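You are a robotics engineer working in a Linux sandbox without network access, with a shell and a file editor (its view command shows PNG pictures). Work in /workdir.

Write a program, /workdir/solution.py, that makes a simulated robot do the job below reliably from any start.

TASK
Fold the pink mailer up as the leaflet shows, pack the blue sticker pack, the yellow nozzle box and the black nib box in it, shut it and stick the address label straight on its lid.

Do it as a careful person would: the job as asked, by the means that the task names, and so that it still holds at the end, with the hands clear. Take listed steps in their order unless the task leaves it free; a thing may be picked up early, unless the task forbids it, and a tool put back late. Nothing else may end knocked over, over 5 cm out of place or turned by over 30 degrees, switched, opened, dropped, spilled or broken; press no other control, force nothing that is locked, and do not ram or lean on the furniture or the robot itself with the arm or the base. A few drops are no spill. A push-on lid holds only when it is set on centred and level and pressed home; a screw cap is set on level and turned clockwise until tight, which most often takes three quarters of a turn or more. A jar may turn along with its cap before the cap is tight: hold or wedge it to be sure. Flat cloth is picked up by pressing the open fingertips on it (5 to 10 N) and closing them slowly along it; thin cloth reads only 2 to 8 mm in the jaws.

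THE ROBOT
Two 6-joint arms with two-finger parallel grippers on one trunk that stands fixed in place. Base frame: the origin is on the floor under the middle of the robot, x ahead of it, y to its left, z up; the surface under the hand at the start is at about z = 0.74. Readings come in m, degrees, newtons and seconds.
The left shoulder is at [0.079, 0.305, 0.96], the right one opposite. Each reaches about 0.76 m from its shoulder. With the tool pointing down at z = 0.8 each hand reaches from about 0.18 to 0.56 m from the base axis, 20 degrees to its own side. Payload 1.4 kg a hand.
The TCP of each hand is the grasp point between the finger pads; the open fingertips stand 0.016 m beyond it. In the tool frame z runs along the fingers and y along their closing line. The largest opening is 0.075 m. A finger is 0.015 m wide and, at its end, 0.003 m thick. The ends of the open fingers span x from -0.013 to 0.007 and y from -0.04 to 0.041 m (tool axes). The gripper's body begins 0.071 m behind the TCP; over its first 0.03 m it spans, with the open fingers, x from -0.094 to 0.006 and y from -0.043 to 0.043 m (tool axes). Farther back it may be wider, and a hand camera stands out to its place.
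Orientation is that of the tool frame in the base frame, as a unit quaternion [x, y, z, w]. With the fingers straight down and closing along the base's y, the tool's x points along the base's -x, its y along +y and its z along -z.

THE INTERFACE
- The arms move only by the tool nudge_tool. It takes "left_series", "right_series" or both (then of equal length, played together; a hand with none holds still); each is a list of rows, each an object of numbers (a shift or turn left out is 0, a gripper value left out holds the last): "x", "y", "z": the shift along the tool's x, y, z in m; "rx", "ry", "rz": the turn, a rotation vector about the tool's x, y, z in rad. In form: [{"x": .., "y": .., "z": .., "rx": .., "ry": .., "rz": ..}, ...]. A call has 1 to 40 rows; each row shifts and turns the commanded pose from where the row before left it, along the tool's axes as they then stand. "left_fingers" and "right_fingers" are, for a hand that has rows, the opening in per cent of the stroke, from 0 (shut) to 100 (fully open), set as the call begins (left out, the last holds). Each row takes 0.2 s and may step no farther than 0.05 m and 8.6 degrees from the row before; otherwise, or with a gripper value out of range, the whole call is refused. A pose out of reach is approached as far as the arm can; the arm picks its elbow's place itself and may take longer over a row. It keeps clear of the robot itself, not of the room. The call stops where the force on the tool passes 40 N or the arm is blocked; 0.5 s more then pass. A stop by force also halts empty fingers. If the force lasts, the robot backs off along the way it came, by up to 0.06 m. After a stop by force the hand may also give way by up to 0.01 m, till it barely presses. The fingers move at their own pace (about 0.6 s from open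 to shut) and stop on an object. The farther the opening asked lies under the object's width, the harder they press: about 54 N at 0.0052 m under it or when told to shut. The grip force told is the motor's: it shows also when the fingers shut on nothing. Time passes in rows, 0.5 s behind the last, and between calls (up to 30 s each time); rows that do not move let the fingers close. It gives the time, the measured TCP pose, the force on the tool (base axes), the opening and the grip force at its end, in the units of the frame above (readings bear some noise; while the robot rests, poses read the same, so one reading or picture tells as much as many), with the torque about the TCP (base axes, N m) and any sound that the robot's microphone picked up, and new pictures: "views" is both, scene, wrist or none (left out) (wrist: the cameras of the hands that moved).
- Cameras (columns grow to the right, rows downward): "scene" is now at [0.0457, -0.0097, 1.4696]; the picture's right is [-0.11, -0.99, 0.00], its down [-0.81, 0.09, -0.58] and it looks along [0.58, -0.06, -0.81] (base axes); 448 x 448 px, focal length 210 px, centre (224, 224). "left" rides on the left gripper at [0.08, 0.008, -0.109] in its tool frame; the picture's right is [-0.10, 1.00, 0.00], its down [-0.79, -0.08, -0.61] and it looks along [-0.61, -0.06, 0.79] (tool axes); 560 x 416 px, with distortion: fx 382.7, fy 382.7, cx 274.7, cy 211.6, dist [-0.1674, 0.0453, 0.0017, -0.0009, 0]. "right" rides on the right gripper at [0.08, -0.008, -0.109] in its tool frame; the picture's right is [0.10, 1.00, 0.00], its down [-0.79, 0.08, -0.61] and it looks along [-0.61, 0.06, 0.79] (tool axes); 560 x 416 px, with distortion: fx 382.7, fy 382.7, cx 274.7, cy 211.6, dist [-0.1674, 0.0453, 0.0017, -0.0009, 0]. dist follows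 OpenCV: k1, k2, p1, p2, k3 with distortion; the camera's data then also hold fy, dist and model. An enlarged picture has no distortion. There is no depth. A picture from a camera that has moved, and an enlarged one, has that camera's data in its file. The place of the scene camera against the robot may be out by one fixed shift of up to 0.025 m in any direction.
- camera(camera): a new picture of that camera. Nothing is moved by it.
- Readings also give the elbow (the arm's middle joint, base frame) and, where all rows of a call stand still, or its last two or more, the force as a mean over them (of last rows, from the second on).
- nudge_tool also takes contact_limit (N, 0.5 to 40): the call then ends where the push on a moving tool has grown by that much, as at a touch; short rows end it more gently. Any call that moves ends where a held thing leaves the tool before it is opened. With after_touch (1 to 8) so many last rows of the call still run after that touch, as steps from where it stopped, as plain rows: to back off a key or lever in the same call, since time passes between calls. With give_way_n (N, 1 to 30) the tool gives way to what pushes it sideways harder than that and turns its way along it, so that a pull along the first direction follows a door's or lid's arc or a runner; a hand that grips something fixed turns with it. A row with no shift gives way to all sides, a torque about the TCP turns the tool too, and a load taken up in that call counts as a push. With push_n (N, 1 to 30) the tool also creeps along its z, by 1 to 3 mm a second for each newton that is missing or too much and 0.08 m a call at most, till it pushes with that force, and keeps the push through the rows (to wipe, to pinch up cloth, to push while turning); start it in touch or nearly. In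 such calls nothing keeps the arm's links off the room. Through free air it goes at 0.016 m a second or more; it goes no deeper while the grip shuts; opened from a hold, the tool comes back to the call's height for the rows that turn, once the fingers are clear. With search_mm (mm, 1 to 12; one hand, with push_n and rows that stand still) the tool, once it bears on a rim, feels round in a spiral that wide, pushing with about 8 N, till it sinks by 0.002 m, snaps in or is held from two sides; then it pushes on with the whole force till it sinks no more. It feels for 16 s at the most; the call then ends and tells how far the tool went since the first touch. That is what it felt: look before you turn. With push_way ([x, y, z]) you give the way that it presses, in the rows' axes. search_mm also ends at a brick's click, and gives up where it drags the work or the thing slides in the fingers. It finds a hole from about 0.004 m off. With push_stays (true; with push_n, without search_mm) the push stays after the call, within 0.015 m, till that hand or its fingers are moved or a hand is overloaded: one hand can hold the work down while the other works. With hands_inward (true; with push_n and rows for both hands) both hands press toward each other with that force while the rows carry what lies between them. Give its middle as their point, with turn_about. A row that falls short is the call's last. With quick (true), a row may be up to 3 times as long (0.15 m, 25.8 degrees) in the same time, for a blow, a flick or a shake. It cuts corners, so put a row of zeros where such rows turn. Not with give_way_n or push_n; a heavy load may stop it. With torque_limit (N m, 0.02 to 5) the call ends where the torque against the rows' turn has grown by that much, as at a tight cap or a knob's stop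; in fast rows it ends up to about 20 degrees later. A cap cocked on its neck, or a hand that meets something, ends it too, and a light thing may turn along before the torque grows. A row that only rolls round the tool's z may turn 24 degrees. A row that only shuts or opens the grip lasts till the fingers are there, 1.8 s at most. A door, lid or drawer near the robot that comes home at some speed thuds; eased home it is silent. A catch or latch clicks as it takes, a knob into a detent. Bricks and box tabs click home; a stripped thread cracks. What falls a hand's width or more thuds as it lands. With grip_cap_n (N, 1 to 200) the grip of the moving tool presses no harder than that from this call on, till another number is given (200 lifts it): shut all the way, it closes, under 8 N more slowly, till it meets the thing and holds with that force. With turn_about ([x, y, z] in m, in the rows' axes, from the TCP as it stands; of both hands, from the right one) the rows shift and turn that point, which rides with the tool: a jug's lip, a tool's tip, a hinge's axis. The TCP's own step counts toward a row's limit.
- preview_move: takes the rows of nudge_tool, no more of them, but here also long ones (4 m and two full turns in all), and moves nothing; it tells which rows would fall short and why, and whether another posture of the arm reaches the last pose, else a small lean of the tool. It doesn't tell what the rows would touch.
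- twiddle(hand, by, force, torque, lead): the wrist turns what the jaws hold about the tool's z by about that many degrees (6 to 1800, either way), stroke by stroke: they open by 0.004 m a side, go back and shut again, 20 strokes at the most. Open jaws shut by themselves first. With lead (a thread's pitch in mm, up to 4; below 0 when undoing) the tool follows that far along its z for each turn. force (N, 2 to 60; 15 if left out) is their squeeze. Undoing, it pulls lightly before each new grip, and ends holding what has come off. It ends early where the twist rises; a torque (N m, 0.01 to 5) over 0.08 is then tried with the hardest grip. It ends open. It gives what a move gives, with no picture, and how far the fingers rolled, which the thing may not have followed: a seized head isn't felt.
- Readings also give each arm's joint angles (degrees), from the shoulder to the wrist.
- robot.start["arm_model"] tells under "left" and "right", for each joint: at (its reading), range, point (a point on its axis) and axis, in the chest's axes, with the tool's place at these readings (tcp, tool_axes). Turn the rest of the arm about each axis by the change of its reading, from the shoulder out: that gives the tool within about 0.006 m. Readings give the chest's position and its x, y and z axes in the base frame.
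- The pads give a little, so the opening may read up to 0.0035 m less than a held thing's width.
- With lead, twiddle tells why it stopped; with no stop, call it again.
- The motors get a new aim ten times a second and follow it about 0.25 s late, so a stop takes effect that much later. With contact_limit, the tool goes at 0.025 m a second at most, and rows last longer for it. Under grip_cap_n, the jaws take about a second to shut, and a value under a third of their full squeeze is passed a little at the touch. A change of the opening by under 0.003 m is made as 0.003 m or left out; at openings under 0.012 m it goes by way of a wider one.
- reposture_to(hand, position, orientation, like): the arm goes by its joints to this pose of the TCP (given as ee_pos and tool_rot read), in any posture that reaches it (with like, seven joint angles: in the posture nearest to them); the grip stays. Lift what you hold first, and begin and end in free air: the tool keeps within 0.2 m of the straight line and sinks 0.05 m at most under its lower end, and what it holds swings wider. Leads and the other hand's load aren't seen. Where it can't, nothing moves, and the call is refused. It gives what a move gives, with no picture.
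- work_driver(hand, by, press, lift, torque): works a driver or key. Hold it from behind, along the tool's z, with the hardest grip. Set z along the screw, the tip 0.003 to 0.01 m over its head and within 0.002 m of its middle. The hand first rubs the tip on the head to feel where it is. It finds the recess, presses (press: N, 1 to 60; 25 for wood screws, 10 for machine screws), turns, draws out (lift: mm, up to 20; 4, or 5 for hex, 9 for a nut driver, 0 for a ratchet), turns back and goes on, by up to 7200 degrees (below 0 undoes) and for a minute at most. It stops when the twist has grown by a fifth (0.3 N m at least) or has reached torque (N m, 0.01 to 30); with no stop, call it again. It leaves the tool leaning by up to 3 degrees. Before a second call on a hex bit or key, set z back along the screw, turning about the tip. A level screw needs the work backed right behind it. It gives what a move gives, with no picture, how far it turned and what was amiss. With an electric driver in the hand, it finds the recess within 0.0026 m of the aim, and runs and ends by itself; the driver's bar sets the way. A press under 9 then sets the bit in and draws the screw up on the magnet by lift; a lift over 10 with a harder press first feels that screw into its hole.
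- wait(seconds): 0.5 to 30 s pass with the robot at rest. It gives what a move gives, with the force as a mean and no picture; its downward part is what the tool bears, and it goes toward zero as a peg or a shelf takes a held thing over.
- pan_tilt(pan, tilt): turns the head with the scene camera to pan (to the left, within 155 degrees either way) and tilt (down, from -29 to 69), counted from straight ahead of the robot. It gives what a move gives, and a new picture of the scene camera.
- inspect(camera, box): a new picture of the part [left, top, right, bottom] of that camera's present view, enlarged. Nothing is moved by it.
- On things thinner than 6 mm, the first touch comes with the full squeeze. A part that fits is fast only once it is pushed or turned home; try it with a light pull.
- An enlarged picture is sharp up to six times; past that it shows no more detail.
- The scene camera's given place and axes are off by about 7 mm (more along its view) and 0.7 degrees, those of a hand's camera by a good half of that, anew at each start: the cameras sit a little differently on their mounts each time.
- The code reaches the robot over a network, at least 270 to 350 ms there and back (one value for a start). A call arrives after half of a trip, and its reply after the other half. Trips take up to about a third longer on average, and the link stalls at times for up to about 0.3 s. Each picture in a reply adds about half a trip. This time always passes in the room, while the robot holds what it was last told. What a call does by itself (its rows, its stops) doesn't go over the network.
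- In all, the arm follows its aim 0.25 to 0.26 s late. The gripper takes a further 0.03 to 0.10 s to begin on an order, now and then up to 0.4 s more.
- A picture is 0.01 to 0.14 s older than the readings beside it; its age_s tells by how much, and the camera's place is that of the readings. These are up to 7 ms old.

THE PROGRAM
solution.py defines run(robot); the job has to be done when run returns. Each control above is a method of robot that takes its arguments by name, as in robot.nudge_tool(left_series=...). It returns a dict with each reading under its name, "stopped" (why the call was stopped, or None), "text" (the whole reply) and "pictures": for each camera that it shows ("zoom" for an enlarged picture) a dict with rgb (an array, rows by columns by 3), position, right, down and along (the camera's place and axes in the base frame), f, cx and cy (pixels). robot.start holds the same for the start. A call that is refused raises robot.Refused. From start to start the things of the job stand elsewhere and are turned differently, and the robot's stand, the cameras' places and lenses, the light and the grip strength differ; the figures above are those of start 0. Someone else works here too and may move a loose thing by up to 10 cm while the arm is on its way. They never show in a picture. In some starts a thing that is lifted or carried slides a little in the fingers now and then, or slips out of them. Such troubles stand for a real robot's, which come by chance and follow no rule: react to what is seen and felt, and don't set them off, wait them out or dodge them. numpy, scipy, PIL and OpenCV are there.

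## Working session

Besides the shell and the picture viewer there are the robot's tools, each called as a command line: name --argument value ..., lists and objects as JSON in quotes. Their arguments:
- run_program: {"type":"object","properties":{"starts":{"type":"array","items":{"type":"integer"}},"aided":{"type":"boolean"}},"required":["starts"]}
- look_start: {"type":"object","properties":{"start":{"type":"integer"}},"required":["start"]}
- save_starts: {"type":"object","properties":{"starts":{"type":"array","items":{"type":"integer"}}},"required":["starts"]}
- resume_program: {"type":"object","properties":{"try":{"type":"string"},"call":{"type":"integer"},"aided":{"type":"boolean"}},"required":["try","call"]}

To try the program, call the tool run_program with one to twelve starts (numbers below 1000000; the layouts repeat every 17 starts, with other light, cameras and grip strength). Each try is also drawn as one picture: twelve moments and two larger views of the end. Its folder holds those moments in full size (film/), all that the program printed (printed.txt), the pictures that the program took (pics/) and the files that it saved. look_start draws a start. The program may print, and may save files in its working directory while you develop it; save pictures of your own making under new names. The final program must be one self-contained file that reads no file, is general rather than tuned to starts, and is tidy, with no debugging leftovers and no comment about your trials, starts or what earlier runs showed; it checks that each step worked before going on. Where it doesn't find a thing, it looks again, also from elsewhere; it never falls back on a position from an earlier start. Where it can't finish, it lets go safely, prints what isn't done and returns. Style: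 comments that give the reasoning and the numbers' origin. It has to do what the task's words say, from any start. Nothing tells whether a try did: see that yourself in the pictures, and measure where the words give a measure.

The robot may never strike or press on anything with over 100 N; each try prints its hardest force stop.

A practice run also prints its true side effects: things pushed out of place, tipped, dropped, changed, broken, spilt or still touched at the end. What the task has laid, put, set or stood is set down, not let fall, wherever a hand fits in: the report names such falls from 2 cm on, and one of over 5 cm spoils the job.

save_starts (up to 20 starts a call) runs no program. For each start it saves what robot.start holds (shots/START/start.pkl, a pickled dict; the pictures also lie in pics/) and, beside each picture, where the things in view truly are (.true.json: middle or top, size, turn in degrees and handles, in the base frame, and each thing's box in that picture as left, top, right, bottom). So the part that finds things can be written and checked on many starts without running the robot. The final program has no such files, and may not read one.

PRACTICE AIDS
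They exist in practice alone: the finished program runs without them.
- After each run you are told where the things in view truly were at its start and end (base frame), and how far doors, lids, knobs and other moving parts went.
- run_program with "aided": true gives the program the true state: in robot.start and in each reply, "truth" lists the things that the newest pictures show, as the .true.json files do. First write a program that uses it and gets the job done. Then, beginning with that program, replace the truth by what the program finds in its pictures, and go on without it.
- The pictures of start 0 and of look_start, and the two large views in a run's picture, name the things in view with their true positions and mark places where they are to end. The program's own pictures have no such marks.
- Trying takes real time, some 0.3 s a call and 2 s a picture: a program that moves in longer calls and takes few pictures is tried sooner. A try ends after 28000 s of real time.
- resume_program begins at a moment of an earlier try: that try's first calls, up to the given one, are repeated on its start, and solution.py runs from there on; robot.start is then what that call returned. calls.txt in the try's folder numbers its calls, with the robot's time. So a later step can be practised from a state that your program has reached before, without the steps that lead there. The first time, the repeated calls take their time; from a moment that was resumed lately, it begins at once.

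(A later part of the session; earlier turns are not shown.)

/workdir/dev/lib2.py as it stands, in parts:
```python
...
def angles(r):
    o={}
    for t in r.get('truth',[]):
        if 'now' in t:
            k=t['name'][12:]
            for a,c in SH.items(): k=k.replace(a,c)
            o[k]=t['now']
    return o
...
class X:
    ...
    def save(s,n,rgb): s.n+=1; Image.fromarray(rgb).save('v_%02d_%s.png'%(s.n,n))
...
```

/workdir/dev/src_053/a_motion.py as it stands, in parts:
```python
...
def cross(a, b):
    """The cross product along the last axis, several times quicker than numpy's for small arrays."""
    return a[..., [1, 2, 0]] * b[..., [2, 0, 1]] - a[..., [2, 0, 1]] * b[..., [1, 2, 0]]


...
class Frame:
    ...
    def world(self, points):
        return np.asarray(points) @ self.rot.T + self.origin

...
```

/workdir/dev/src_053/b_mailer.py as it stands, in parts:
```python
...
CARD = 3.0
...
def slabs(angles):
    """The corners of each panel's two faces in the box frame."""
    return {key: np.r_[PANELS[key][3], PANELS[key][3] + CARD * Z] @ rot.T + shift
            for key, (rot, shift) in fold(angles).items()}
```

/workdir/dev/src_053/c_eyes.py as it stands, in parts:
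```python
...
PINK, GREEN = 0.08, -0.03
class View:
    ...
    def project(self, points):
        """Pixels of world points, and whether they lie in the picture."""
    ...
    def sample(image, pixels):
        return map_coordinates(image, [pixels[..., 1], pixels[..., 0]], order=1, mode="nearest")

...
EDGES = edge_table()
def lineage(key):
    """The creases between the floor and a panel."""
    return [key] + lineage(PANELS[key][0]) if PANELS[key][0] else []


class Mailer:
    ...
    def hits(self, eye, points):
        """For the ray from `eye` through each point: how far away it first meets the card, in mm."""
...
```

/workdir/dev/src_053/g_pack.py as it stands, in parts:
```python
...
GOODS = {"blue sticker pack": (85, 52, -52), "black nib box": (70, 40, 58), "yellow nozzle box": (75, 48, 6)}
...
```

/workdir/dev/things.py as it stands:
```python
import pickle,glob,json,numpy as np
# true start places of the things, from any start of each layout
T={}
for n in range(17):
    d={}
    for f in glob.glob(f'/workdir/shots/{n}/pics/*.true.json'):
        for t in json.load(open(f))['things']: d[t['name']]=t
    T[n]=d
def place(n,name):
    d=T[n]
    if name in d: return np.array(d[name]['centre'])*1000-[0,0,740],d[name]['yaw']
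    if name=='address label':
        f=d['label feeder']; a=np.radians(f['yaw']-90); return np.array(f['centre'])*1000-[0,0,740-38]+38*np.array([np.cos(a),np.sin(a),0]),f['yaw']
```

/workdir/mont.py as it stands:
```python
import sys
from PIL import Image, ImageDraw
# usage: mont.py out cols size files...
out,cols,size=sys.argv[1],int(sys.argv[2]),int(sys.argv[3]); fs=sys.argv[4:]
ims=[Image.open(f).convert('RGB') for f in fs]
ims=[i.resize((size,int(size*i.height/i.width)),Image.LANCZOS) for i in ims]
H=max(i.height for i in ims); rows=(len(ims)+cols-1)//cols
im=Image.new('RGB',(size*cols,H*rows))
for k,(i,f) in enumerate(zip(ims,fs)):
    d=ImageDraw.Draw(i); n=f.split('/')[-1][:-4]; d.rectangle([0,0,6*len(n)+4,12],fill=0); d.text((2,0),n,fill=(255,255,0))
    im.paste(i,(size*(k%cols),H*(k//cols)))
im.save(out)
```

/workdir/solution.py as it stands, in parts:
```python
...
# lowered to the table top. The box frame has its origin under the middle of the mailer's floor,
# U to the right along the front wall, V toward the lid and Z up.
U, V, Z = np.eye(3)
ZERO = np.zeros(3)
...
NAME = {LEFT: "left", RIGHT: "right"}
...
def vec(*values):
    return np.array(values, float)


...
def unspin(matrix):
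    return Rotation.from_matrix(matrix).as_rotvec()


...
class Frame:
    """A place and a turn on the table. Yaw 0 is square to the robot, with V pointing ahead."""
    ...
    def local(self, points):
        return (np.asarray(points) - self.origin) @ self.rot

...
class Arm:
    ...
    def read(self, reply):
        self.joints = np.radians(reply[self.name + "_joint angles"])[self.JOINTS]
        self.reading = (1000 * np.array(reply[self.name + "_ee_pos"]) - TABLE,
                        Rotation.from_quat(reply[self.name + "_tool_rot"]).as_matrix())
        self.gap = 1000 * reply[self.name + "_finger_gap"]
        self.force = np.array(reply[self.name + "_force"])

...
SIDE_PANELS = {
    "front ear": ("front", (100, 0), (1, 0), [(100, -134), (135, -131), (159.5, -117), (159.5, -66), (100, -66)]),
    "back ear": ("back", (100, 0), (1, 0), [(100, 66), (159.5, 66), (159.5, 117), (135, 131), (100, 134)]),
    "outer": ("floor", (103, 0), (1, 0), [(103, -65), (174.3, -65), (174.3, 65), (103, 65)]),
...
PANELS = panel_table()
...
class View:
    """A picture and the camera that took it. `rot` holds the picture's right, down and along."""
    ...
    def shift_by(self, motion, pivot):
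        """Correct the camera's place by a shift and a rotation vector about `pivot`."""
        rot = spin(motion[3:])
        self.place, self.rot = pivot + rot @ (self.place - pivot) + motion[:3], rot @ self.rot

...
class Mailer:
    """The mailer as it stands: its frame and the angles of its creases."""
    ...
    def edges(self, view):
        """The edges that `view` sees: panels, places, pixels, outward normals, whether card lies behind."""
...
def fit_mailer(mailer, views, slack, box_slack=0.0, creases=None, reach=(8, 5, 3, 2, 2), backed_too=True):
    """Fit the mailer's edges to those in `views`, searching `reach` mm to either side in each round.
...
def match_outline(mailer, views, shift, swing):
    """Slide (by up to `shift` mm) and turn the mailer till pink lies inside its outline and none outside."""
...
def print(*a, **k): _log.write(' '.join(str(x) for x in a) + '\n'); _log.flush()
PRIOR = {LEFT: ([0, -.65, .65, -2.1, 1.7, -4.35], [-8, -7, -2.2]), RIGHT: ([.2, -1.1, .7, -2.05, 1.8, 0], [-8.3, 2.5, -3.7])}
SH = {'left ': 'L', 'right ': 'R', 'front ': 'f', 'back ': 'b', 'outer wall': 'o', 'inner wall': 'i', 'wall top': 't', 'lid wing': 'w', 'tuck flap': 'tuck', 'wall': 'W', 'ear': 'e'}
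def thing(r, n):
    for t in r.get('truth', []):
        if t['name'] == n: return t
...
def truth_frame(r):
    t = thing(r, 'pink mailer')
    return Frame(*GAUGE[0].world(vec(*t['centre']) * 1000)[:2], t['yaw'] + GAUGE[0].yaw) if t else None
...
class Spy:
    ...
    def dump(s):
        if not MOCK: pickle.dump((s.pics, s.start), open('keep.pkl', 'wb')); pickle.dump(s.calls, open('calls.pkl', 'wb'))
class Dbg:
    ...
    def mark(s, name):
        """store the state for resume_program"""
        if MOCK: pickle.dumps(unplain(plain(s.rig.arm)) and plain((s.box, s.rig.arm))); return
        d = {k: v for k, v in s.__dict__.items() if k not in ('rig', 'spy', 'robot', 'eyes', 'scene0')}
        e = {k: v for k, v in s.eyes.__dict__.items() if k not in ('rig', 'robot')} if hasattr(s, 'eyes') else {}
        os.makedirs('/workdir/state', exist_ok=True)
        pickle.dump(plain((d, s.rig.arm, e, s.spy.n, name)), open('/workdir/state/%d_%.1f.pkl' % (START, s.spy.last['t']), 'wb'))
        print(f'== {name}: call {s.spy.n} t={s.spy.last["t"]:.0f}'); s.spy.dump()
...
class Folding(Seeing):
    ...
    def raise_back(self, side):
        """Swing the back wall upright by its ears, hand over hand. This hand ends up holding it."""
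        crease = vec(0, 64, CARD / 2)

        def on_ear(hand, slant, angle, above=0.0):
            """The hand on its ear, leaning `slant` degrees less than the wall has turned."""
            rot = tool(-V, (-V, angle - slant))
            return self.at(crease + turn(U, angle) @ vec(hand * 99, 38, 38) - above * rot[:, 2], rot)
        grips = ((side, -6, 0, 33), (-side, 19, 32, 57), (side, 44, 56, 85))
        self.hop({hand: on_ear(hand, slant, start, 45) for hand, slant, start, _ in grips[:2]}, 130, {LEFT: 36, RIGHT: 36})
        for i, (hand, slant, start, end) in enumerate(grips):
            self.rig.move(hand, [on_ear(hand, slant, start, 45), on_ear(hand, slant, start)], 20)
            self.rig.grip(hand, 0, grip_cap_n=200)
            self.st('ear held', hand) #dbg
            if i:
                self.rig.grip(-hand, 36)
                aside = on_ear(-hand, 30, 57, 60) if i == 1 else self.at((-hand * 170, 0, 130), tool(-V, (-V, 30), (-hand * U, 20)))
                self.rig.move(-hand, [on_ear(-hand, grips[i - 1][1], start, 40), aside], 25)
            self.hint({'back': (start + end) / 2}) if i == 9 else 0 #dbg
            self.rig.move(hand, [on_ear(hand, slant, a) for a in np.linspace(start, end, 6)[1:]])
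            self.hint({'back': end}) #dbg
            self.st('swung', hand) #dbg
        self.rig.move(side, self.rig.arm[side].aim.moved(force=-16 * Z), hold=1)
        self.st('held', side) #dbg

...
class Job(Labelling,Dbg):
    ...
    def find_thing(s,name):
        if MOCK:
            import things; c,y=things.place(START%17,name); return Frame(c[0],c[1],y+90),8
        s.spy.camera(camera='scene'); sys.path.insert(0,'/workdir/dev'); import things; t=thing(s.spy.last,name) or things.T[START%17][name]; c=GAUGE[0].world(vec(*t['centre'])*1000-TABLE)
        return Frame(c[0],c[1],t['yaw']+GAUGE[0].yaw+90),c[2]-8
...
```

View /tmp/m.png

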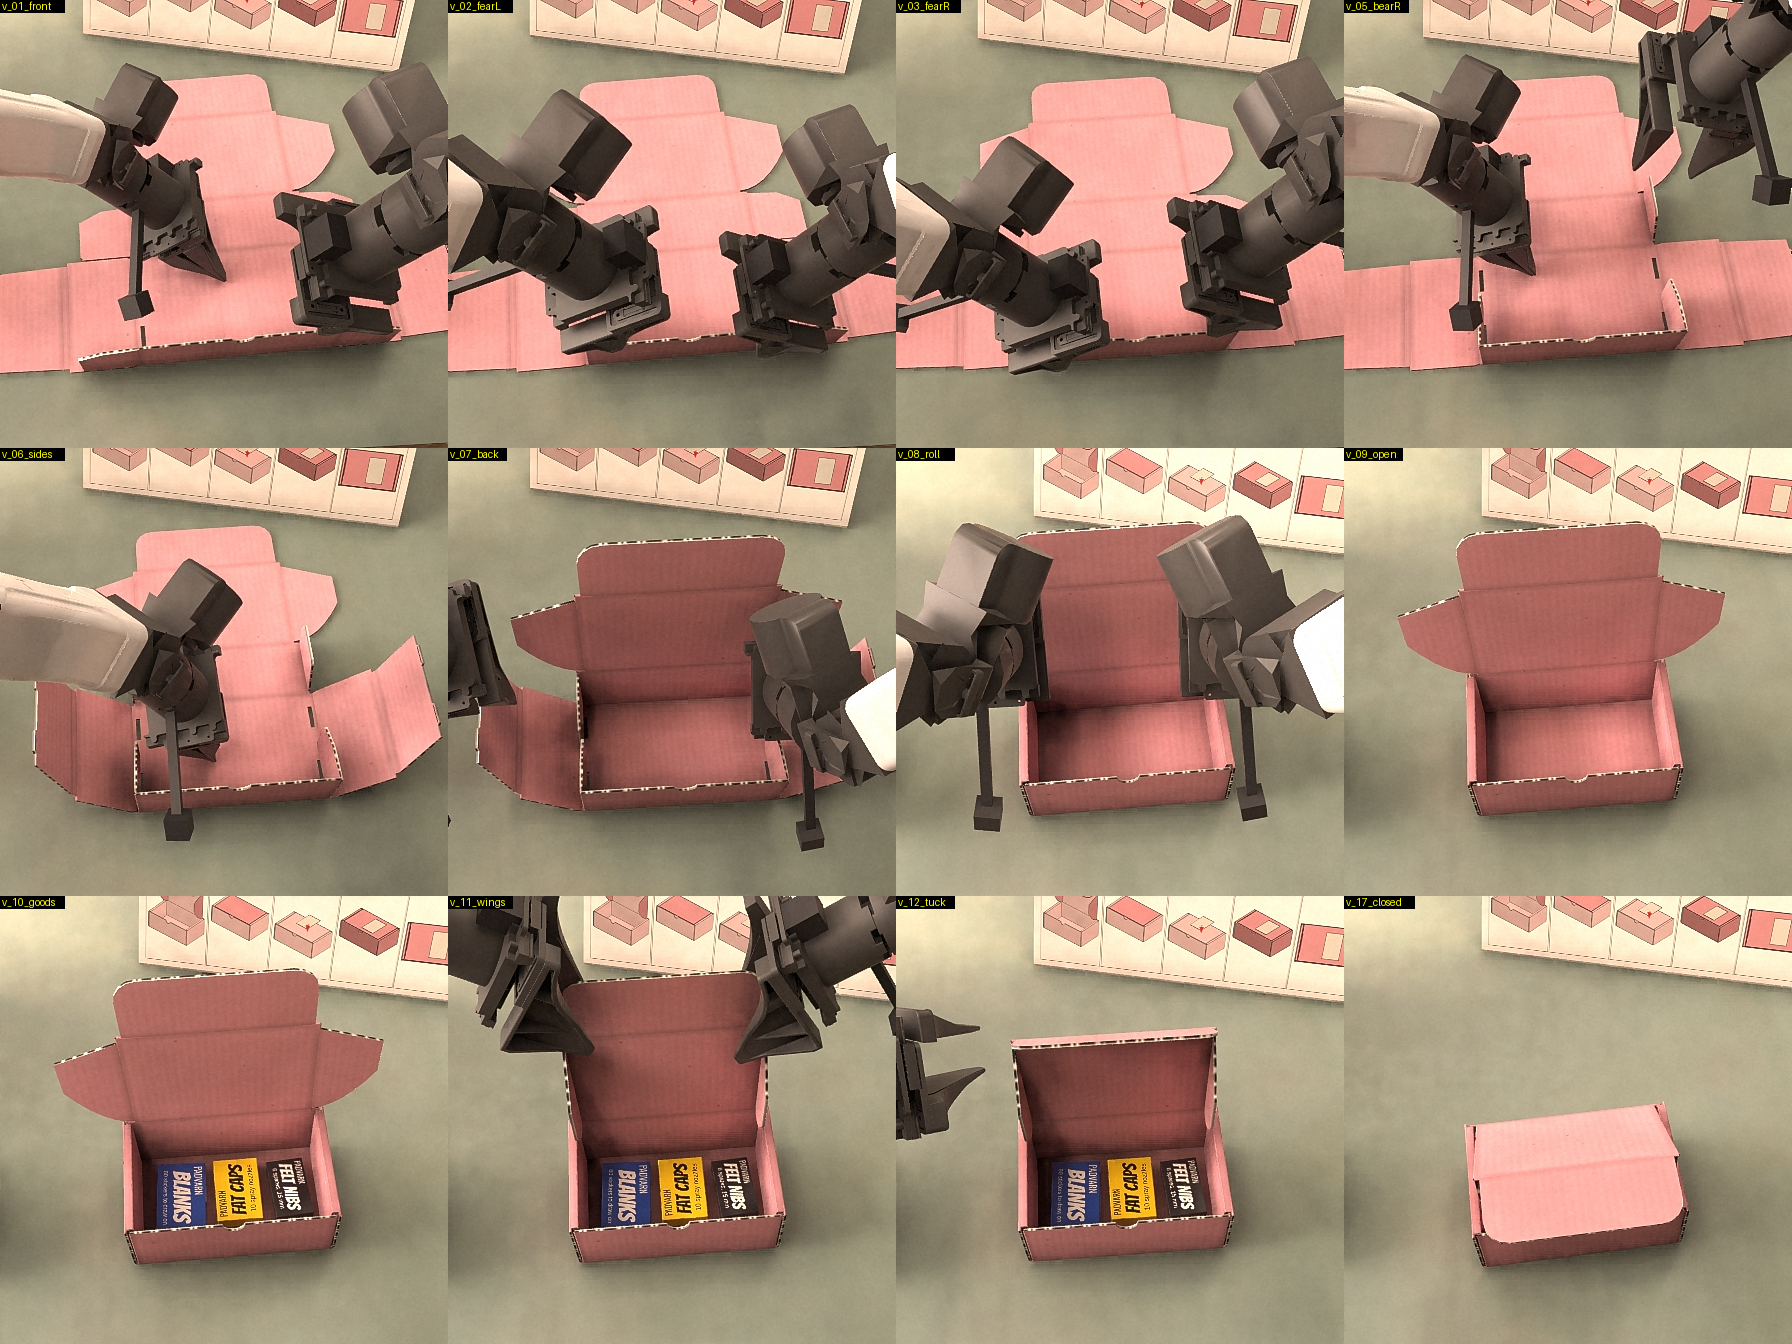

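```bash
cd /workdir; cat > dev/pd.py <<'E'
# perception data: stage pictures with truth
import sys,os,pickle,glob,time,numpy as np
sys.path.insert(0,'/workdir/dev'); sys.path.insert(0,'/workdir'); os.environ['MOCK']='9'
from solution import *
KEY={'front wall':'front','back wall':'back','lid':'lid','tuck flap':'tuck'}
for s,n in NAME.items():
    for a,b in (('outer wall','outer'),('inner wall','inner'),('wall top','top'),('lid wing','wing'),('front ear','front ear'),('back ear','back ear')): KEY[n+' '+a]=(b,s)
def tframe(r):
    t=thing(r,'pink mailer'); return Frame(*(vec(*t['centre'])*1000)[:2],t['yaw']+90) if t else None
def scene_error(pics):
    v=View(pics[0]['pic']); box=tframe(pics[0]['r']); blank=Mailer(box,{})
    start,place,rot=match_outline(blank,[v],50,3),v.place,v.rot
    v.shift_by(np.r_[box.origin-start.box.origin,ZERO],place)
    fit_mailer(blank,[v],(15,0.012),reach=(12,8,6,6),backed_too=False)
    return np.r_[v.place-place,unspin(v.rot@rot.T)]
def load():
    if os.path.exists('/tmp/pd.pkl'): return pickle.load(open('/tmp/pd.pkl','rb'))
    D=[]; err={}; last={}
    for run in '031_start14 031_start9 035_start0 035_start11 035_start14 035_start9 036_start0 036_start9 047_start9 048_start9 050_start9 051_start9 052_start9 053_start9'.split():
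        pics,st=pickle.load(open(f'/workdir/runs/{run}/keep.pkl','rb')); calls=pickle.load(open(f'/workdir/runs/{run}/calls.pkl','rb')); n=run[4:]
        if st['t']<1: err[n]=scene_error(pics); ang={}
        else: ang={k:90. for k in PANELS if PANELS[k][0] and k not in('lid','tuck',('wing',1),('wing',-1))}
        P={p['n']:p for p in pics if p['key']=='zoom'}
        for c in calls:
            for t in c['r'].get('truth',[]):
                if 'now' in t: ang[KEY[t['name'][12:]]]=t['now']
            if c['n'] in P and tframe(c['r']):
                f=tframe(c['r']); D.append(dict(run=run,tag=P[c['n']]['tag'],pic=P[c['n']]['pic'],err=err[n],box=(*f.origin[:2],f.yaw),ang=dict(ang),tilt=thing(c['r'],'pink mailer')['tilt']))
    pickle.dump(D,open('/tmp/pd.pkl','wb')); return D
def view(d):
    v=View(d['pic']); v.shift_by(d['err'],v.place); return v
def overlay(v,m,name,k=2):
    im=cv2.resize(np.ascontiguousarray(v.rgb.astype(np.uint8)),None,fx=k,fy=k,interpolation=cv2.INTER_CUBIC)
    e=m.edges(v)
    for p,b in zip(e[2],e[4]): cv2.circle(im,tuple(np.rint((p+.5)*k-.5).astype(int)),1,(0,0,255) if b else (0,255,255),-1)
    Image.fromarray(im).save(name)
E
cat > dev/p1.py <<'E'
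exec(open('/workdir/dev/pd.py').read())
D=load(); print(len(D)); rng=np.random.default_rng(0)
for d in D:
    if d['tag'] in('L','rolled','end','rollL','rollR','steered'): continue
    v=view(d); T=Frame(*d['box']); ang=d['ang']; cre={k:8 for k,a in ang.items() if abs(a)>5}
    m=Mailer(Frame(*(np.array(d['box'])+rng.uniform(-1,1,3)*[7,7,2.5])),{k:a+(rng.uniform(-6,6) if k in cre else 0) for k,a in ang.items()})
    t=time.time(); m,inf,sh=fit_mailer(m,[v],(0,0),15,cre,reach=(12,8,5,3,2))
    print(d['run'],d['tag'],T.local(m.box.origin)[:2],round(m.box.yaw-T.yaw,1),'found',sum(a for a,b in sh.values()),'/',sum(b for a,b in sh.values()),'ang',{k:round(m.angles[k]-ang[k]) for k in cre if abs(m.angles[k]-ang[k])>5},'%.1fs'%(time.time()-t))
E
python3 dev/p1.py
```

```text
143
031_start14 drag [-0.8 -0.3] -0.4 found 259 / 412 ang {} 0.1s
031_start14 front [-0.1 -1. ] 0.4 found 199 / 411 ang {} 0.1s
031_start14 fearL [-0.2 -1.3] 0.3 found 192 / 411 ang {} 0.1s
031_start14 fearR [ 0.2 -1.3] 0.3 found 195 / 411 ang {} 0.1s
031_start14 bearL [-0.8 -0.5] 0.3 found 226 / 396 ang {} 0.1s
031_start14 bearR [-1.2 -0. ] 0.5 found 225 / 380 ang {} 0.1s
031_start14 sides [ 0.2 -0.7] -0.2 found 280 / 449 ang {} 0.1s
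031_start14 back [ 0.1 -1.8] 0.0 found 247 / 586 ang {('inner', 1): 5} 0.1s
031_start9 drag [0.  0.4] 0.7 found 311 / 402 ang {} 0.1s
031_start9 front [-0.8  0.1] 0.7 found 246 / 404 ang {} 0.1s
031_start9 fearL [-0.9 -0. ] 0.7 found 218 / 404 ang {} 0.1s
031_start9 fearR [-0.7 -0.2] 0.6 found 242 / 404 ang {} 0.1s
031_start9 bearL [-0.7  0.2] 0.6 found 270 / 395 ang {} 0.1s
031_start9 bearR [-0.6  0.3] 0.9 found 292 / 404 ang {} 0.1s
031_start9 sides [0.1 0.5] 0.2 found 367 / 484 ang {} 0.1s
031_start9 back [ 0.2 -0.8] 0.7 found 273 / 560 ang {('back ear', -1): 5, ('back ear', 1): -6} 0.1s
035_start0 drag [ 0.9 -0.8] 0.8 found 282 / 402 ang {} 0.1s
035_start0 front [ 0.3 -0.4] 0.4 found 218 / 401 ang {} 0.1s
035_start0 fearL [-0.1 -0.9] 0.5 found 224 / 402 ang {} 0.1s
035_start0 fearR [-0.  -0.9] 0.5 found 204 / 402 ang {} 0.1s
035_start0 bearL [-0.  -0.5] 0.4 found 261 / 417 ang {('back ear', -1): 15} 0.1s
035_start0 bearR [-0.5 -0.7] 0.7 found 239 / 369 ang {} 0.1s
035_start0 sides [ 0.3 -0.8] 0.6 found 346 / 453 ang {('back ear', -1): 6} 0.1s
035_start0 back [-1.   0.2] 0.2 found 324 / 549 ang {('inner', 1): 6} 0.1s
035_start11 drag [ 0.3 -0.3] 0.3 found 302 / 407 ang {} 0.1s
035_start11 front [ 0.7 -0.8] 0.3 found 172 / 329 ang {('front ear', -1): 5, ('front ear', 1): 6} 0.1s
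035_start11 fearL [-0.4 -0.7] -0.5 found 182 / 397 ang {('front ear', -1): 10} 0.1s
035_start11 fearR [ 0.9 -0.7] 0.1 found 147 / 323 ang {('front ear', 1): -5} 0.1s
035_start11 bearL [ 0.4 -0.3] 0.0 found 250 / 385 ang {} 0.1s
035_start11 bearR [-0.2 -0.5] 0.4 found 209 / 356 ang {('front ear', -1): 10} 0.1s
035_start11 sides [ 0.5 -1.1] 0.4 found 361 / 529 ang {} 0.1s
035_start11 back [ 0.1 -1.8] -0.3 found 289 / 633 ang {('inner', -1): -7} 0.1s
035_start14 drag [-1.  -0.8] -0.3 found 260 / 410 ang {} 0.1s
035_start14 front [-0.8 -0.7] -0.4 found 206 / 399 ang {} 0.1s
035_start14 fearL [-0.7 -0.9] 0.4 found 172 / 368 ang {} 0.1s
035_start14 fearR [ 0.5 -0.9] -0.2 found 189 / 433 ang {} 0.1s
035_start14 bearL [-0.2 -0.8] -0.3 found 205 / 333 ang {} 0.1s
035_start14 bearR [-0.4 -0.5] -0.1 found 189 / 332 ang {} 0.1s
035_start14 sides [-0.6 -0.8] -0.1 found 337 / 480 ang {} 0.1s
035_start14 back [-0.3 -0.3] 0.2 found 266 / 627 ang {} 0.1s
035_start9 drag [-0.7  0.1] 0.3 found 310 / 403 ang {} 0.1s
035_start9 front [-0.6 -0.1] 0.3 found 183 / 330 ang {('front ear', -1): 14} 0.1s
035_start9 fearL [-1.3  0.5] 0.4 found 194 / 418 ang {('front ear', 1): 12} 0.1s
035_start9 fearR [-0.3 -0. ] 0.7 found 199 / 418 ang {} 0.1s
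035_start9 bearL [-0.5  0.3] 0.7 found 241 / 392 ang {} 0.1s
035_start9 bearR [-0.7 -0.1] 0.8 found 209 / 346 ang {} 0.1s
035_start9 sides [ 0.1 -0.2] 1.0 found 406 / 547 ang {} 0.1s
035_start9 back [ 0.6 -1.2] -0.4 found 255 / 583 ang {('inner', -1): -5, ('back ear', 1): 8} 0.1s
036_start0 front [ 0.6 -0.8] 0.8 found 182 / 365 ang {} 0.1s
036_start0 fearL [-0.7 -1.1] 0.6 found 188 / 423 ang {} 0.1s
036_start0 fearR [ 1.2 -1.5] 0.6 found 162 / 436 ang {('front ear', -1): -6} 0.1s
036_start0 bearL [ 0.2 -0.9] 0.3 found 282 / 439 ang {} 0.1s
036_start0 bearR [-0.6 -0.3] 0.5 found 260 / 407 ang {('front ear', -1): -12} 0.1s
036_start0 sides [-0.1 -1.3] 0.2 found 318 / 452 ang {} 0.1s
036_start0 back [0.3 0.4] 0.2 found 298 / 553 ang {} 0.1s
036_start9 front [0.2 0.9] 0.3 found 250 / 414 ang {} 0.1s
036_start9 fearL [-0.6  0.5] 0.9 found 181 / 418 ang {} 0.1s
036_start9 fearR [-1.1  0.1] 0.8 found 187 / 442 ang {('front ear', 1): 21} 0.1s
036_start9 bearL [-0.2  0.5] 0.7 found 275 / 423 ang {} 0.1s
036_start9 bearR [-0.4 -0.1] 0.9 found 298 / 437 ang {} 0.1s
036_start9 sides [0.4 0. ] 1.0 found 423 / 589 ang {} 0.1s
036_start9 back [0.1 0.6] 0.7 found 265 / 586 ang {('back ear', 1): 7} 0.2s
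047_start9 roll [-0.3  0.2] -0.0 found 284 / 527 ang {} 0.2s
048_start9 open [-0.4 -0.3] 0.3 found 348 / 568 ang {('front ear', 1): 6} 0.2s
048_start9 goods [0.2 0.2] 0.4 found 314 / 522 ang {('front ear', -1): -5} 0.2s
048_start9 wings [-0.7 -0.2] 0.4 found 332 / 555 ang {('front ear', 1): 8, ('top', 1): 6} 0.2s
048_start9 tuck [-0.2  0.6] 0.8 found 289 / 506 ang {('back ear', -1): 6, ('top', -1): 7, ('front ear', 1): 8, ('wing', -1): 5} 0.2s
048_start9 lower [-0.6  0.8] 0.7 found 236 / 403 ang {('back ear', 1): 6, ('wing', 1): -9, 'lid': -10, 'tuck': -7} 0.2s
048_start9 in [0.7 1.9] 0.4 found 283 / 486 ang {('front ear', 1): 7, ('wing', 1): -6} 0.2s
048_start9 press [0.5 0.8] -0.1 found 312 / 456 ang {} 0.2s
048_start9 closed [0.3 0.6] 0.1 found 295 / 471 ang {('inner', 1): 5} 0.2s
048_start9 label [0.1 2.4] 0.1 found 180 / 423 ang {('front ear', -1): -6, ('front ear', 1): -7, ('top', 1): -7, 'lid': -15} 0.2s
050_start9 goods [-0.1  0.2] -0.1 found 277 / 578 ang {('front ear', 1): 6, ('back ear', 1): -8} 0.2s
050_start9 wings [-0.4  0.9] 1.6 found 349 / 552 ang {('front ear', 1): 6, ('top', 1): 5} 0.2s
050_start9 tuck [0.8 0. ] -0.0 found 353 / 507 ang {('top', -1): 6, ('front ear', 1): -5, ('back ear', 1): -6, ('inner', 1): 6} 0.2s
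050_start9 lower [-0.4  2.1] 0.5 found 312 / 426 ang {('back ear', -1): 6, ('top', -1): 5, ('inner', -1): -7, ('front ear', 1): -5, ('back ear', 1): -6, ('top', 1): -5} 0.2s
050_start9 in [0.6 0.7] 0.9 found 277 / 479 ang {('front ear', 1): 5, ('wing', -1): 9, 'tuck': -15} 0.2s
050_start9 press [-0.3  0.9] 0.4 found 313 / 438 ang {('top', -1): 7, ('wing', -1): 5} 0.2s
051_start9 wings [-0.4  0.4] 0.6 found 337 / 554 ang {('inner', -1): -7, ('top', 1): 6} 0.2s
051_start9 tuck [0.9 0.5] 0.1 found 360 / 513 ang {('back ear', -1): -10, ('top', -1): 5, ('inner', -1): -6, ('front ear', 1): 7} 0.2s
051_start9 in [-0.2  0.8] -0.0 found 280 / 452 ang {('back ear', -1): 6, ('top', 1): -5} 0.2s
051_start9 press [-0.8  1.8] 0.9 found 289 / 432 ang {'front': -11, ('back ear', -1): -6, ('back ear', 1): 5} 0.2s
052_start9 wings [-0.2 -0.3] 0.5 found 338 / 562 ang {('front ear', -1): 7, ('front ear', 1): 7} 0.2s
052_start9 tuck [ 0.2 -0.3] 0.7 found 341 / 535 ang {('top', -1): 8, ('back ear', 1): -10, ('outer', 1): 10} 0.2s
052_start9 in [ 1.7 -1.1] -0.0 found 220 / 476 ang {'back': -11, ('front ear', 1): 6, ('outer', 1): 10, ('wing', 1): -8, 'lid': 9} 0.2s
052_start9 press [-7.8 -2.9] 1.2 found 199 / 607 ang {'front': 9, ('outer', -1): 7, ('inner', -1): -6, ('outer', 1): -10, ('top', 1): -6, ('wing', -1): 7, 'lid': 12} 0.2s
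053_start9 wings [ 0.3 -0.5] 0.6 found 314 / 553 ang {('front ear', 1): 6} 0.2s
053_start9 tuck [ 0.9 -0.1] 0.2 found 369 / 526 ang {('front ear', 1): 8} 0.2s
053_start9 in [0.2 0.8] -0.2 found 426 / 626 ang {('top', -1): 7} 0.2s
```

```bash
cd /workdir; cat > dev/p2.py <<'E'
exec(open('/workdir/dev/pd.py').read())
D=load()
def agreement(m,view,key):
    mask=np.zeros(view.pink.shape,np.uint8)
    for corners in slabs(m.angles).values():
        cv2.fillConvexPoly(mask,cv2.convexHull(np.rint(8*view.project(m.box.world(corners))[0]).astype(np.int32)),1,shift=3)
    scale=view.lens[0][0]/np.linalg.norm(m.box.origin-view.place)
    area=((view.pink>PINK)*1.0-(view.pink<GREEN))[mask>0].sum()/scale**2
    keys,_,pixels,normals,backed=m.edges(view)
    own=np.array([key in lineage(k) for k in keys])
    if not own.any(): return area,0,0
    pixels,normals=pixels[own],normals[own]
    steps=np.arange(-3,4.1)[:,None]
    line=pixels[:,None]+normals[:,None]*steps
    pink,light=view.sample(view.pink,line),np.log(view.sample(view.light,line))
    inside=view.sample(view.pink,pixels-4*normals)>PINK
    ch=np.maximum(abs(pink[:,2:]-pink[:,:-2]).max(1)/0.06,abs(light[:,2:]-light[:,:-2]).max(1)/0.15)
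    return area,(inside*(np.minimum(ch,1)-0.5)).sum(),own.sum()
TEST={'front':['front'],'fearL':[('front ear',-1),('front ear',1)],'bearL':[('back ear',-1),('back ear',1),('front ear',1),('front ear',-1),'front'],'bearR':[('back ear',1),('front ear',1)],'sides':[('outer',1),('outer',-1),('inner',1),('inner',-1),('back ear',1)],'back':['back','lid'],
 'open':[('wing',1),('wing',-1),'lid','tuck',('inner',1),('top',1)],'wings':[('wing',1),('wing',-1),'tuck'],'tuck':[('wing',1),('wing',-1),'tuck','lid'],'closed':['lid','tuck'],'press':['lid','tuck'],'in':['lid','tuck']}
for d in D:
    if d['tag'] not in TEST or d['tilt']>3: continue
    v=view(d); T=Frame(*d['box']); ang=d['ang']; o=[]
    for key in TEST[d['tag']]:
        c=np.arange(-10,141,5); s=np.array([agreement(Mailer(T,{**ang,key:a}),v,key) for a in c]); tot=s[:,0]/40+s[:,1]
        b=c[tot.argmax()]; far=abs(c-b)>22
        o.append(f"{str(key).replace(' ','').replace(chr(39),'')}:{ang.get(key,0):.0f}>{b}({tot.max()-tot[far].max():.0f})"+('!!' if abs(b-ang.get(key,0))>11 else ''))
    print(d['run'][:3]+d['run'][9:],d['tag'],*o)
E
python3 dev/p2.py
```

```text
03114 front front:20>20(35)
03114 fearL (frontear,-1):0>0(30) (frontear,1):0>0(24)
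03114 bearL (backear,-1):95>120(3)!! (backear,1):0>0(14) (frontear,1):0>0(29) (frontear,-1):0>0(31) front:20>20(35)
03114 bearR (backear,1):94>110(6)!! (frontear,1):0>0(27)
03114 sides (outer,1):4>0(110) (outer,-1):37>40(124) (inner,1):25>20(21) (inner,-1):23>25(70) (backear,1):94>90(0)
03114 back back:92>95(221) lid:-0>0(640)
0319 front front:17>20(105)
0319 fearL (frontear,-1):0>0(29) (frontear,1):0>5(20)
0319 bearL (backear,-1):95>105(7) (backear,1):0>0(16) (frontear,1):0>5(22) (frontear,-1):0>0(28) front:17>15(112)
0319 bearR (backear,1):94>90(15) (frontear,1):0>5(23)
0319 sides (outer,1):0>0(103) (outer,-1):38>40(183) (inner,1):10>10(11) (inner,-1):24>25(94) (backear,1):94>90(16)
0319 back back:92>95(123) lid:-0>0(649)
0350 front front:0>0(186)
0350 fearL (frontear,-1):0>-5(16) (frontear,1):0>0(8)
0350 bearL (backear,-1):95>110(5)!! (backear,1):0>0(16) (frontear,1):0>0(10) (frontear,-1):0>0(16) front:0>0(185)
0350 bearR (backear,1):95>110(7)!! (frontear,1):0>5(15)
0350 sides (outer,1):46>45(209) (outer,-1):0>-5(105) (inner,1):18>20(114) (inner,-1):-0>-5(33) (backear,1):95>110(9)!!
0350 back back:92>95(178) lid:-0>0(595)
03511 front front:79>80(23)
03511 fearL (frontear,-1):-17>-10(13) (frontear,1):-19>-10(3)
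03511 bearL (backear,-1):95>95(9) (backear,1):0>0(22) (frontear,1):-18>-10(2) (frontear,-1):-17>-10(12) front:79>80(44)
03511 bearR (backear,1):95>100(7) (frontear,1):-18>-10(1)
03511 sides (outer,1):32>30(199) (outer,-1):32>35(93) (inner,1):37>40(112) (inner,-1):34>35(80) (backear,1):95>100(7)
03511 back back:92>95(169) lid:-0>0(583)
03514 front front:81>80(34)
03514 fearL (frontear,-1):-21>-5(3)!! (frontear,1):-29>0(1)!!
03514 bearL (backear,-1):95>110(6)!! (backear,1):0>0(16) (frontear,1):-22>-5(0)!! (frontear,-1):-21>-5(1)!! front:81>85(44)
03514 bearR (backear,1):95>110(4)!! (frontear,1):-22>35(3)!!
03514 sides (outer,1):34>35(217) (outer,-1):35>35(131) (inner,1):32>35(124) (inner,-1):27>25(70) (backear,1):95>110(4)!!
03514 back back:92>95(235) lid:-0>0(656)
0359 front front:79>80(45)
0359 fearL (frontear,-1):-20>-10(6) (frontear,1):-20>-5(5)!!
0359 bearL (backear,-1):95>105(10) (backear,1):0>0(13) (frontear,1):-17>-10(16) (frontear,-1):-20>-10(9) front:79>80(47)
0359 bearR (backear,1):95>90(9) (frontear,1):-17>-10(18)
0359 sides (outer,1):31>35(126) (outer,-1):32>30(165) (inner,1):37>40(83) (inner,-1):28>30(85) (backear,1):94>95(9)
0359 back back:92>95(113) lid:-0>0(644)
0360 front front:80>85(16)
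0360 fearL (frontear,-1):93>-5(6)!! (frontear,1):-1>0(6)
0360 bearL (backear,-1):94>110(5)!! (backear,1):0>0(17) (frontear,1):97>100(1) (frontear,-1):93>95(2) front:81>95(15)!!
0360 bearR (backear,1):95>110(5)!! (frontear,1):97>95(0)
0360 sides (outer,1):42>45(196) (outer,-1):0>0(110) (inner,1):20>25(97) (inner,-1):-0>-5(30) (backear,1):94>110(6)!!
0360 back back:92>95(186) lid:-0>0(642)
0369 front front:81>80(34)
0369 fearL (frontear,-1):95>-5(1)!! (frontear,1):-1>0(5)
0369 bearL (backear,-1):95>105(7) (backear,1):0>5(16) (frontear,1):94>90(7) (frontear,-1):93>65(2)!! front:81>80(35)
0369 bearR (backear,1):94>90(7) (frontear,1):94>90(11)
0369 sides (outer,1):35>35(163) (outer,-1):37>40(156) (inner,1):29>30(84) (inner,-1):20>20(74) (backear,1):94>90(6)
0369 back back:92>90(96) lid:0>0(640)
0489 open (wing,1):0>0(57) (wing,-1):0>0(52) lid:0>0(794) tuck:0>0(197) (inner,1):96>90(7) (top,1):83>80(10)
0489 wings (wing,1):95>90(9) (wing,-1):92>120(7)!! tuck:-0>5(203)
0489 tuck (wing,1):95>115(4)!! (wing,-1):92>120(5)!! tuck:46>100(1)!! lid:2>0(331)
0489 in lid:78>80(39) tuck:41>45(4)
0489 press lid:56>55(64) tuck:36>40(3)
0489 closed lid:56>55(67) tuck:36>35(0)
0509 wings (wing,1):95>95(3) (wing,-1):93>120(4)!! tuck:-0>5(204)
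0509 tuck (wing,1):95>115(5)!! (wing,-1):93>120(5)!! tuck:46>105(2)!! lid:1>0(336)
0509 in lid:66>65(57) tuck:62>35(0)!!
0509 press lid:56>55(45) tuck:44>55(3)!!
0519 wings (wing,1):94>95(5) (wing,-1):94>120(2)!! tuck:-0>5(204)
0519 tuck (wing,1):94>115(0)!! (wing,-1):94>120(8)!! tuck:46>105(1)!! lid:1>0(351)
0519 in lid:55>55(63) tuck:50>75(1)!!
0519 press lid:56>55(38) tuck:45>40(0)
0529 wings (wing,1):94>90(5) (wing,-1):93>120(4)!! tuck:-0>5(203)
0529 tuck (wing,1):94>115(1)!! (wing,-1):93>120(4)!! tuck:46>110(2)!! lid:1>0(346)
0539 wings (wing,1):94>95(7) (wing,-1):92>120(1)!! tuck:-0>5(201)
0539 tuck (wing,1):94>115(1)!! (wing,-1):92>120(1)!! tuck:46>120(0)!! lid:1>0(340)
0539 in lid:92>90(43) tuck:88>85(10)
```

```bash
cd /workdir; python3 - <<'E'
s=open('dev/p2.py').read()
i=s.index("    keys,_,pixels"); j=s.index("TEST=")
s=s[:i]+'''    own=[(m.placed[k],p,n) for k,p,n,c in EDGES if c is None and key in lineage(k)]
    points=np.array([rot@(p+CARD/2*Z)+shift for (rot,shift),p,_ in own])
    outward,along=(np.array([rot@f(n) for (rot,_),_,n in own]) for f in (lambda n:n,lambda n:cross(Z,n)))
    ray=view.place-points; dist=np.linalg.norm(ray,axis=1)
    seen=((ray*outward).sum(1)>0.3*dist)&(m.hits(view.place,points+2*outward)>dist-8)
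    if not seen.any(): return area,0,0
    points,outward,along=points[seen],outward[seen],along[seen]
    line=points[:,None,None]+along[:,None,None]*np.arange(-5,5.1)[:,None]+cross(outward,along)[:,None,None]*np.arange(-2,2.1)[:,None,None]
    light=np.log(view.sample(view.light,view.project(line)[0]))
    # up and down again
    d=np.diff(light,axis=2); swing=np.minimum(d.clip(0).sum(2),(-d).clip(0).sum(2)).max(1)
    return area,(np.minimum(swing/0.3,1)-0.25).sum(),0
'''+s[j:]
s=s.replace("tot=s[:,0]/40+s[:,1]","tot=s[:,0]/60+s[:,1]*2").replace("np.arange(-10,141,5)","np.arange(-20,141,4)")
open('dev/p2.py','w').write(s)
E
python3 dev/p2.py | grep -v " back back"
```

```text
03114 front front:20>20(71)
03114 fearL (frontear,-1):0>-4(26) (frontear,1):0>0(25)
03114 bearL (backear,-1):95>96(18) (backear,1):0>0(5) (frontear,1):0>4(25) (frontear,-1):0>0(29) front:20>20(72)
03114 bearR (backear,1):94>100(12) (frontear,1):0>4(26)
03114 sides (outer,1):4>0(79) (outer,-1):37>36(123) (inner,1):25>16(15) (inner,-1):23>24(72) (backear,1):94>92(14)
0319 front front:17>16(111)
0319 fearL (frontear,-1):0>0(23) (frontear,1):0>4(15)
0319 bearL (backear,-1):95>96(15) (backear,1):0>64(0)!! (frontear,1):0>4(14) (frontear,-1):0>0(24) front:17>16(108)
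0319 bearR (backear,1):94>96(17) (frontear,1):0>4(16)
0319 sides (outer,1):0>0(67) (outer,-1):38>40(120) (inner,1):10>12(18) (inner,-1):24>24(81) (backear,1):94>92(18)
0350 front front:0>0(102)
0350 fearL (frontear,-1):0>-4(4) (frontear,1):0>4(4)
0350 bearL (backear,-1):95>96(10) (backear,1):0>4(8) (frontear,1):0>4(4) (frontear,-1):0>-4(3) front:0>0(101)
0350 bearR (backear,1):95>100(12) (frontear,1):0>12(5)!!
0350 sides (outer,1):46>48(139) (outer,-1):0>-4(57) (inner,1):18>20(83) (inner,-1):-0>-8(11) (backear,1):95>100(8)
03511 front front:79>76(70)
03511 fearL (frontear,-1):-17>-16(11) (frontear,1):-19>-20(14)
03511 bearL (backear,-1):95>96(21) (backear,1):0>0(8) (frontear,1):-18>-20(21) (frontear,-1):-17>-20(22) front:79>80(97)
03511 bearR (backear,1):95>96(14) (frontear,1):-18>-16(22)
03511 sides (outer,1):32>32(136) (outer,-1):32>32(88) (inner,1):37>40(73) (inner,-1):34>32(63) (backear,1):95>96(13)
03514 front front:81>80(76)
03514 fearL (frontear,-1):-21>132(1)!! (frontear,1):-29>64(3)!!
03514 bearL (backear,-1):95>96(16) (backear,1):0>0(11) (frontear,1):-22>-20(20) (frontear,-1):-21>-20(23) front:81>80(101)
03514 bearR (backear,1):95>100(15) (frontear,1):-22>-20(22)
03514 sides (outer,1):34>36(134) (outer,-1):35>36(110) (inner,1):32>32(94) (inner,-1):27>28(67) (backear,1):95>100(15)
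0359 front front:79>80(77)
0359 fearL (frontear,-1):-20>-20(16) (frontear,1):-20>136(6)!!
0359 bearL (backear,-1):95>96(12) (backear,1):0>36(1)!! (frontear,1):-17>-16(23) (frontear,-1):-20>-20(23) front:79>80(86)
0359 bearR (backear,1):95>96(18) (frontear,1):-17>-16(23)
0359 sides (outer,1):31>32(109) (outer,-1):32>32(122) (inner,1):37>36(62) (inner,-1):28>28(75) (backear,1):94>96(16)
0360 front front:80>80(55)
0360 fearL (frontear,-1):93>124(10)!! (frontear,1):-1>0(7)
0360 bearL (backear,-1):94>92(11) (backear,1):0>0(5) (frontear,1):97>100(13) (frontear,-1):93>92(14) front:81>80(71)
0360 bearR (backear,1):95>100(15) (frontear,1):97>96(15)
0360 sides (outer,1):42>44(136) (outer,-1):0>-4(51) (inner,1):20>20(82) (inner,-1):-0>-4(19) (backear,1):94>96(10)
0369 front front:81>80(59)
0369 fearL (frontear,-1):95>56(1)!! (frontear,1):-1>128(7)!!
0369 bearL (backear,-1):95>96(15) (backear,1):0>36(2)!! (frontear,1):94>96(10) (frontear,-1):93>96(13) front:81>80(73)
0369 bearR (backear,1):94>96(15) (frontear,1):94>92(16)
0369 sides (outer,1):35>36(123) (outer,-1):37>36(129) (inner,1):29>28(67) (inner,-1):20>20(68) (backear,1):94>96(15)
0489 open (wing,1):0>0(43) (wing,-1):0>0(38) lid:0>0(536) tuck:0>0(152) (inner,1):96>108(7)!! (top,1):83>96(7)!!
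0489 wings (wing,1):95>96(18) (wing,-1):92>96(19) tuck:-0>4(36)
0489 tuck (wing,1):95>96(21) (wing,-1):92>96(20) tuck:46>48(42) lid:2>4(206)
0489 in lid:78>80(2) tuck:41>16(4)!!
0489 press lid:56>56(33) tuck:36>36(22)
0489 closed lid:56>56(36) tuck:36>36(25)
0509 wings (wing,1):95>96(17) (wing,-1):93>96(21) tuck:-0>4(18)
0509 tuck (wing,1):95>96(19) (wing,-1):93>96(22) tuck:46>48(40) lid:1>4(194)
0509 in lid:66>68(11) tuck:62>28(0)!!
0509 press lid:56>56(25) tuck:44>44(13)
0519 wings (wing,1):94>96(18) (wing,-1):94>96(22) tuck:-0>4(38)
0519 tuck (wing,1):94>92(23) (wing,-1):94>96(22) tuck:46>48(40) lid:1>0(208)
0519 in lid:55>52(9) tuck:50>-16(6)!!
0519 press lid:56>56(7) tuck:45>44(0)
0529 wings (wing,1):94>96(14) (wing,-1):93>96(22) tuck:-0>4(38)
0529 tuck (wing,1):94>92(21) (wing,-1):93>96(22) tuck:46>48(41) lid:1>0(201)
0539 wings (wing,1):94>96(19) (wing,-1):92>96(18) tuck:-0>4(33)
0539 tuck (wing,1):94>92(20) (wing,-1):92>96(22) tuck:46>48(40) lid:1>0(200)
0539 in lid:92>76(5)!! tuck:88>88(0)
```

```bash
cd /workdir; cat > dev/p3.py <<'E'
exec(open('/workdir/dev/pd.py').read())
import things
# any loose thing that moved by itself?
for f in sorted(glob.glob('runs/*/calls.pkl')):
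    calls=pickle.load(open(f,'rb')); last={}
    for c in calls:
        for t in c['r'].get('truth',[]):
            if t['name'] in GOODS or t['name'] in('label feeder','order goods board') or (t['name']=='pink mailer' and c['n']<11):
                p=np.array(t['centre'])*1000
                if t['name'] in last and np.linalg.norm(p-last[t['name']])>15 and f[5:8] not in('048','049'): print(f,c['n'],t['name'],last[t['name']],p)
                last[t['name']]=p
pics,st=pickle.load(open('runs/048_start9/keep.pkl','rb'))
for i,p in enumerate([p for p in pics if p['key']=='right']): Image.fromarray(p['pic']['rgb']).save(f'/tmp/g{i}.png')
for r in ('036_start9','036_start0','035_start11','035_start14','036_start17','036_start31'):
    pics,st=pickle.load(open(f'runs/{r}/keep.pkl','rb')); Image.fromarray(pics[0]['pic']['rgb']).save(f'/tmp/h{r}.png')
E
python3 dev/p3.py; python3 mont.py /tmp/m.png 3 560 /tmp/g?.png /tmp/h0*.png
```

```text
runs/035_start0/calls.pkl 141 label feeder [469. 332. 777.] [481. 353. 777.]
```

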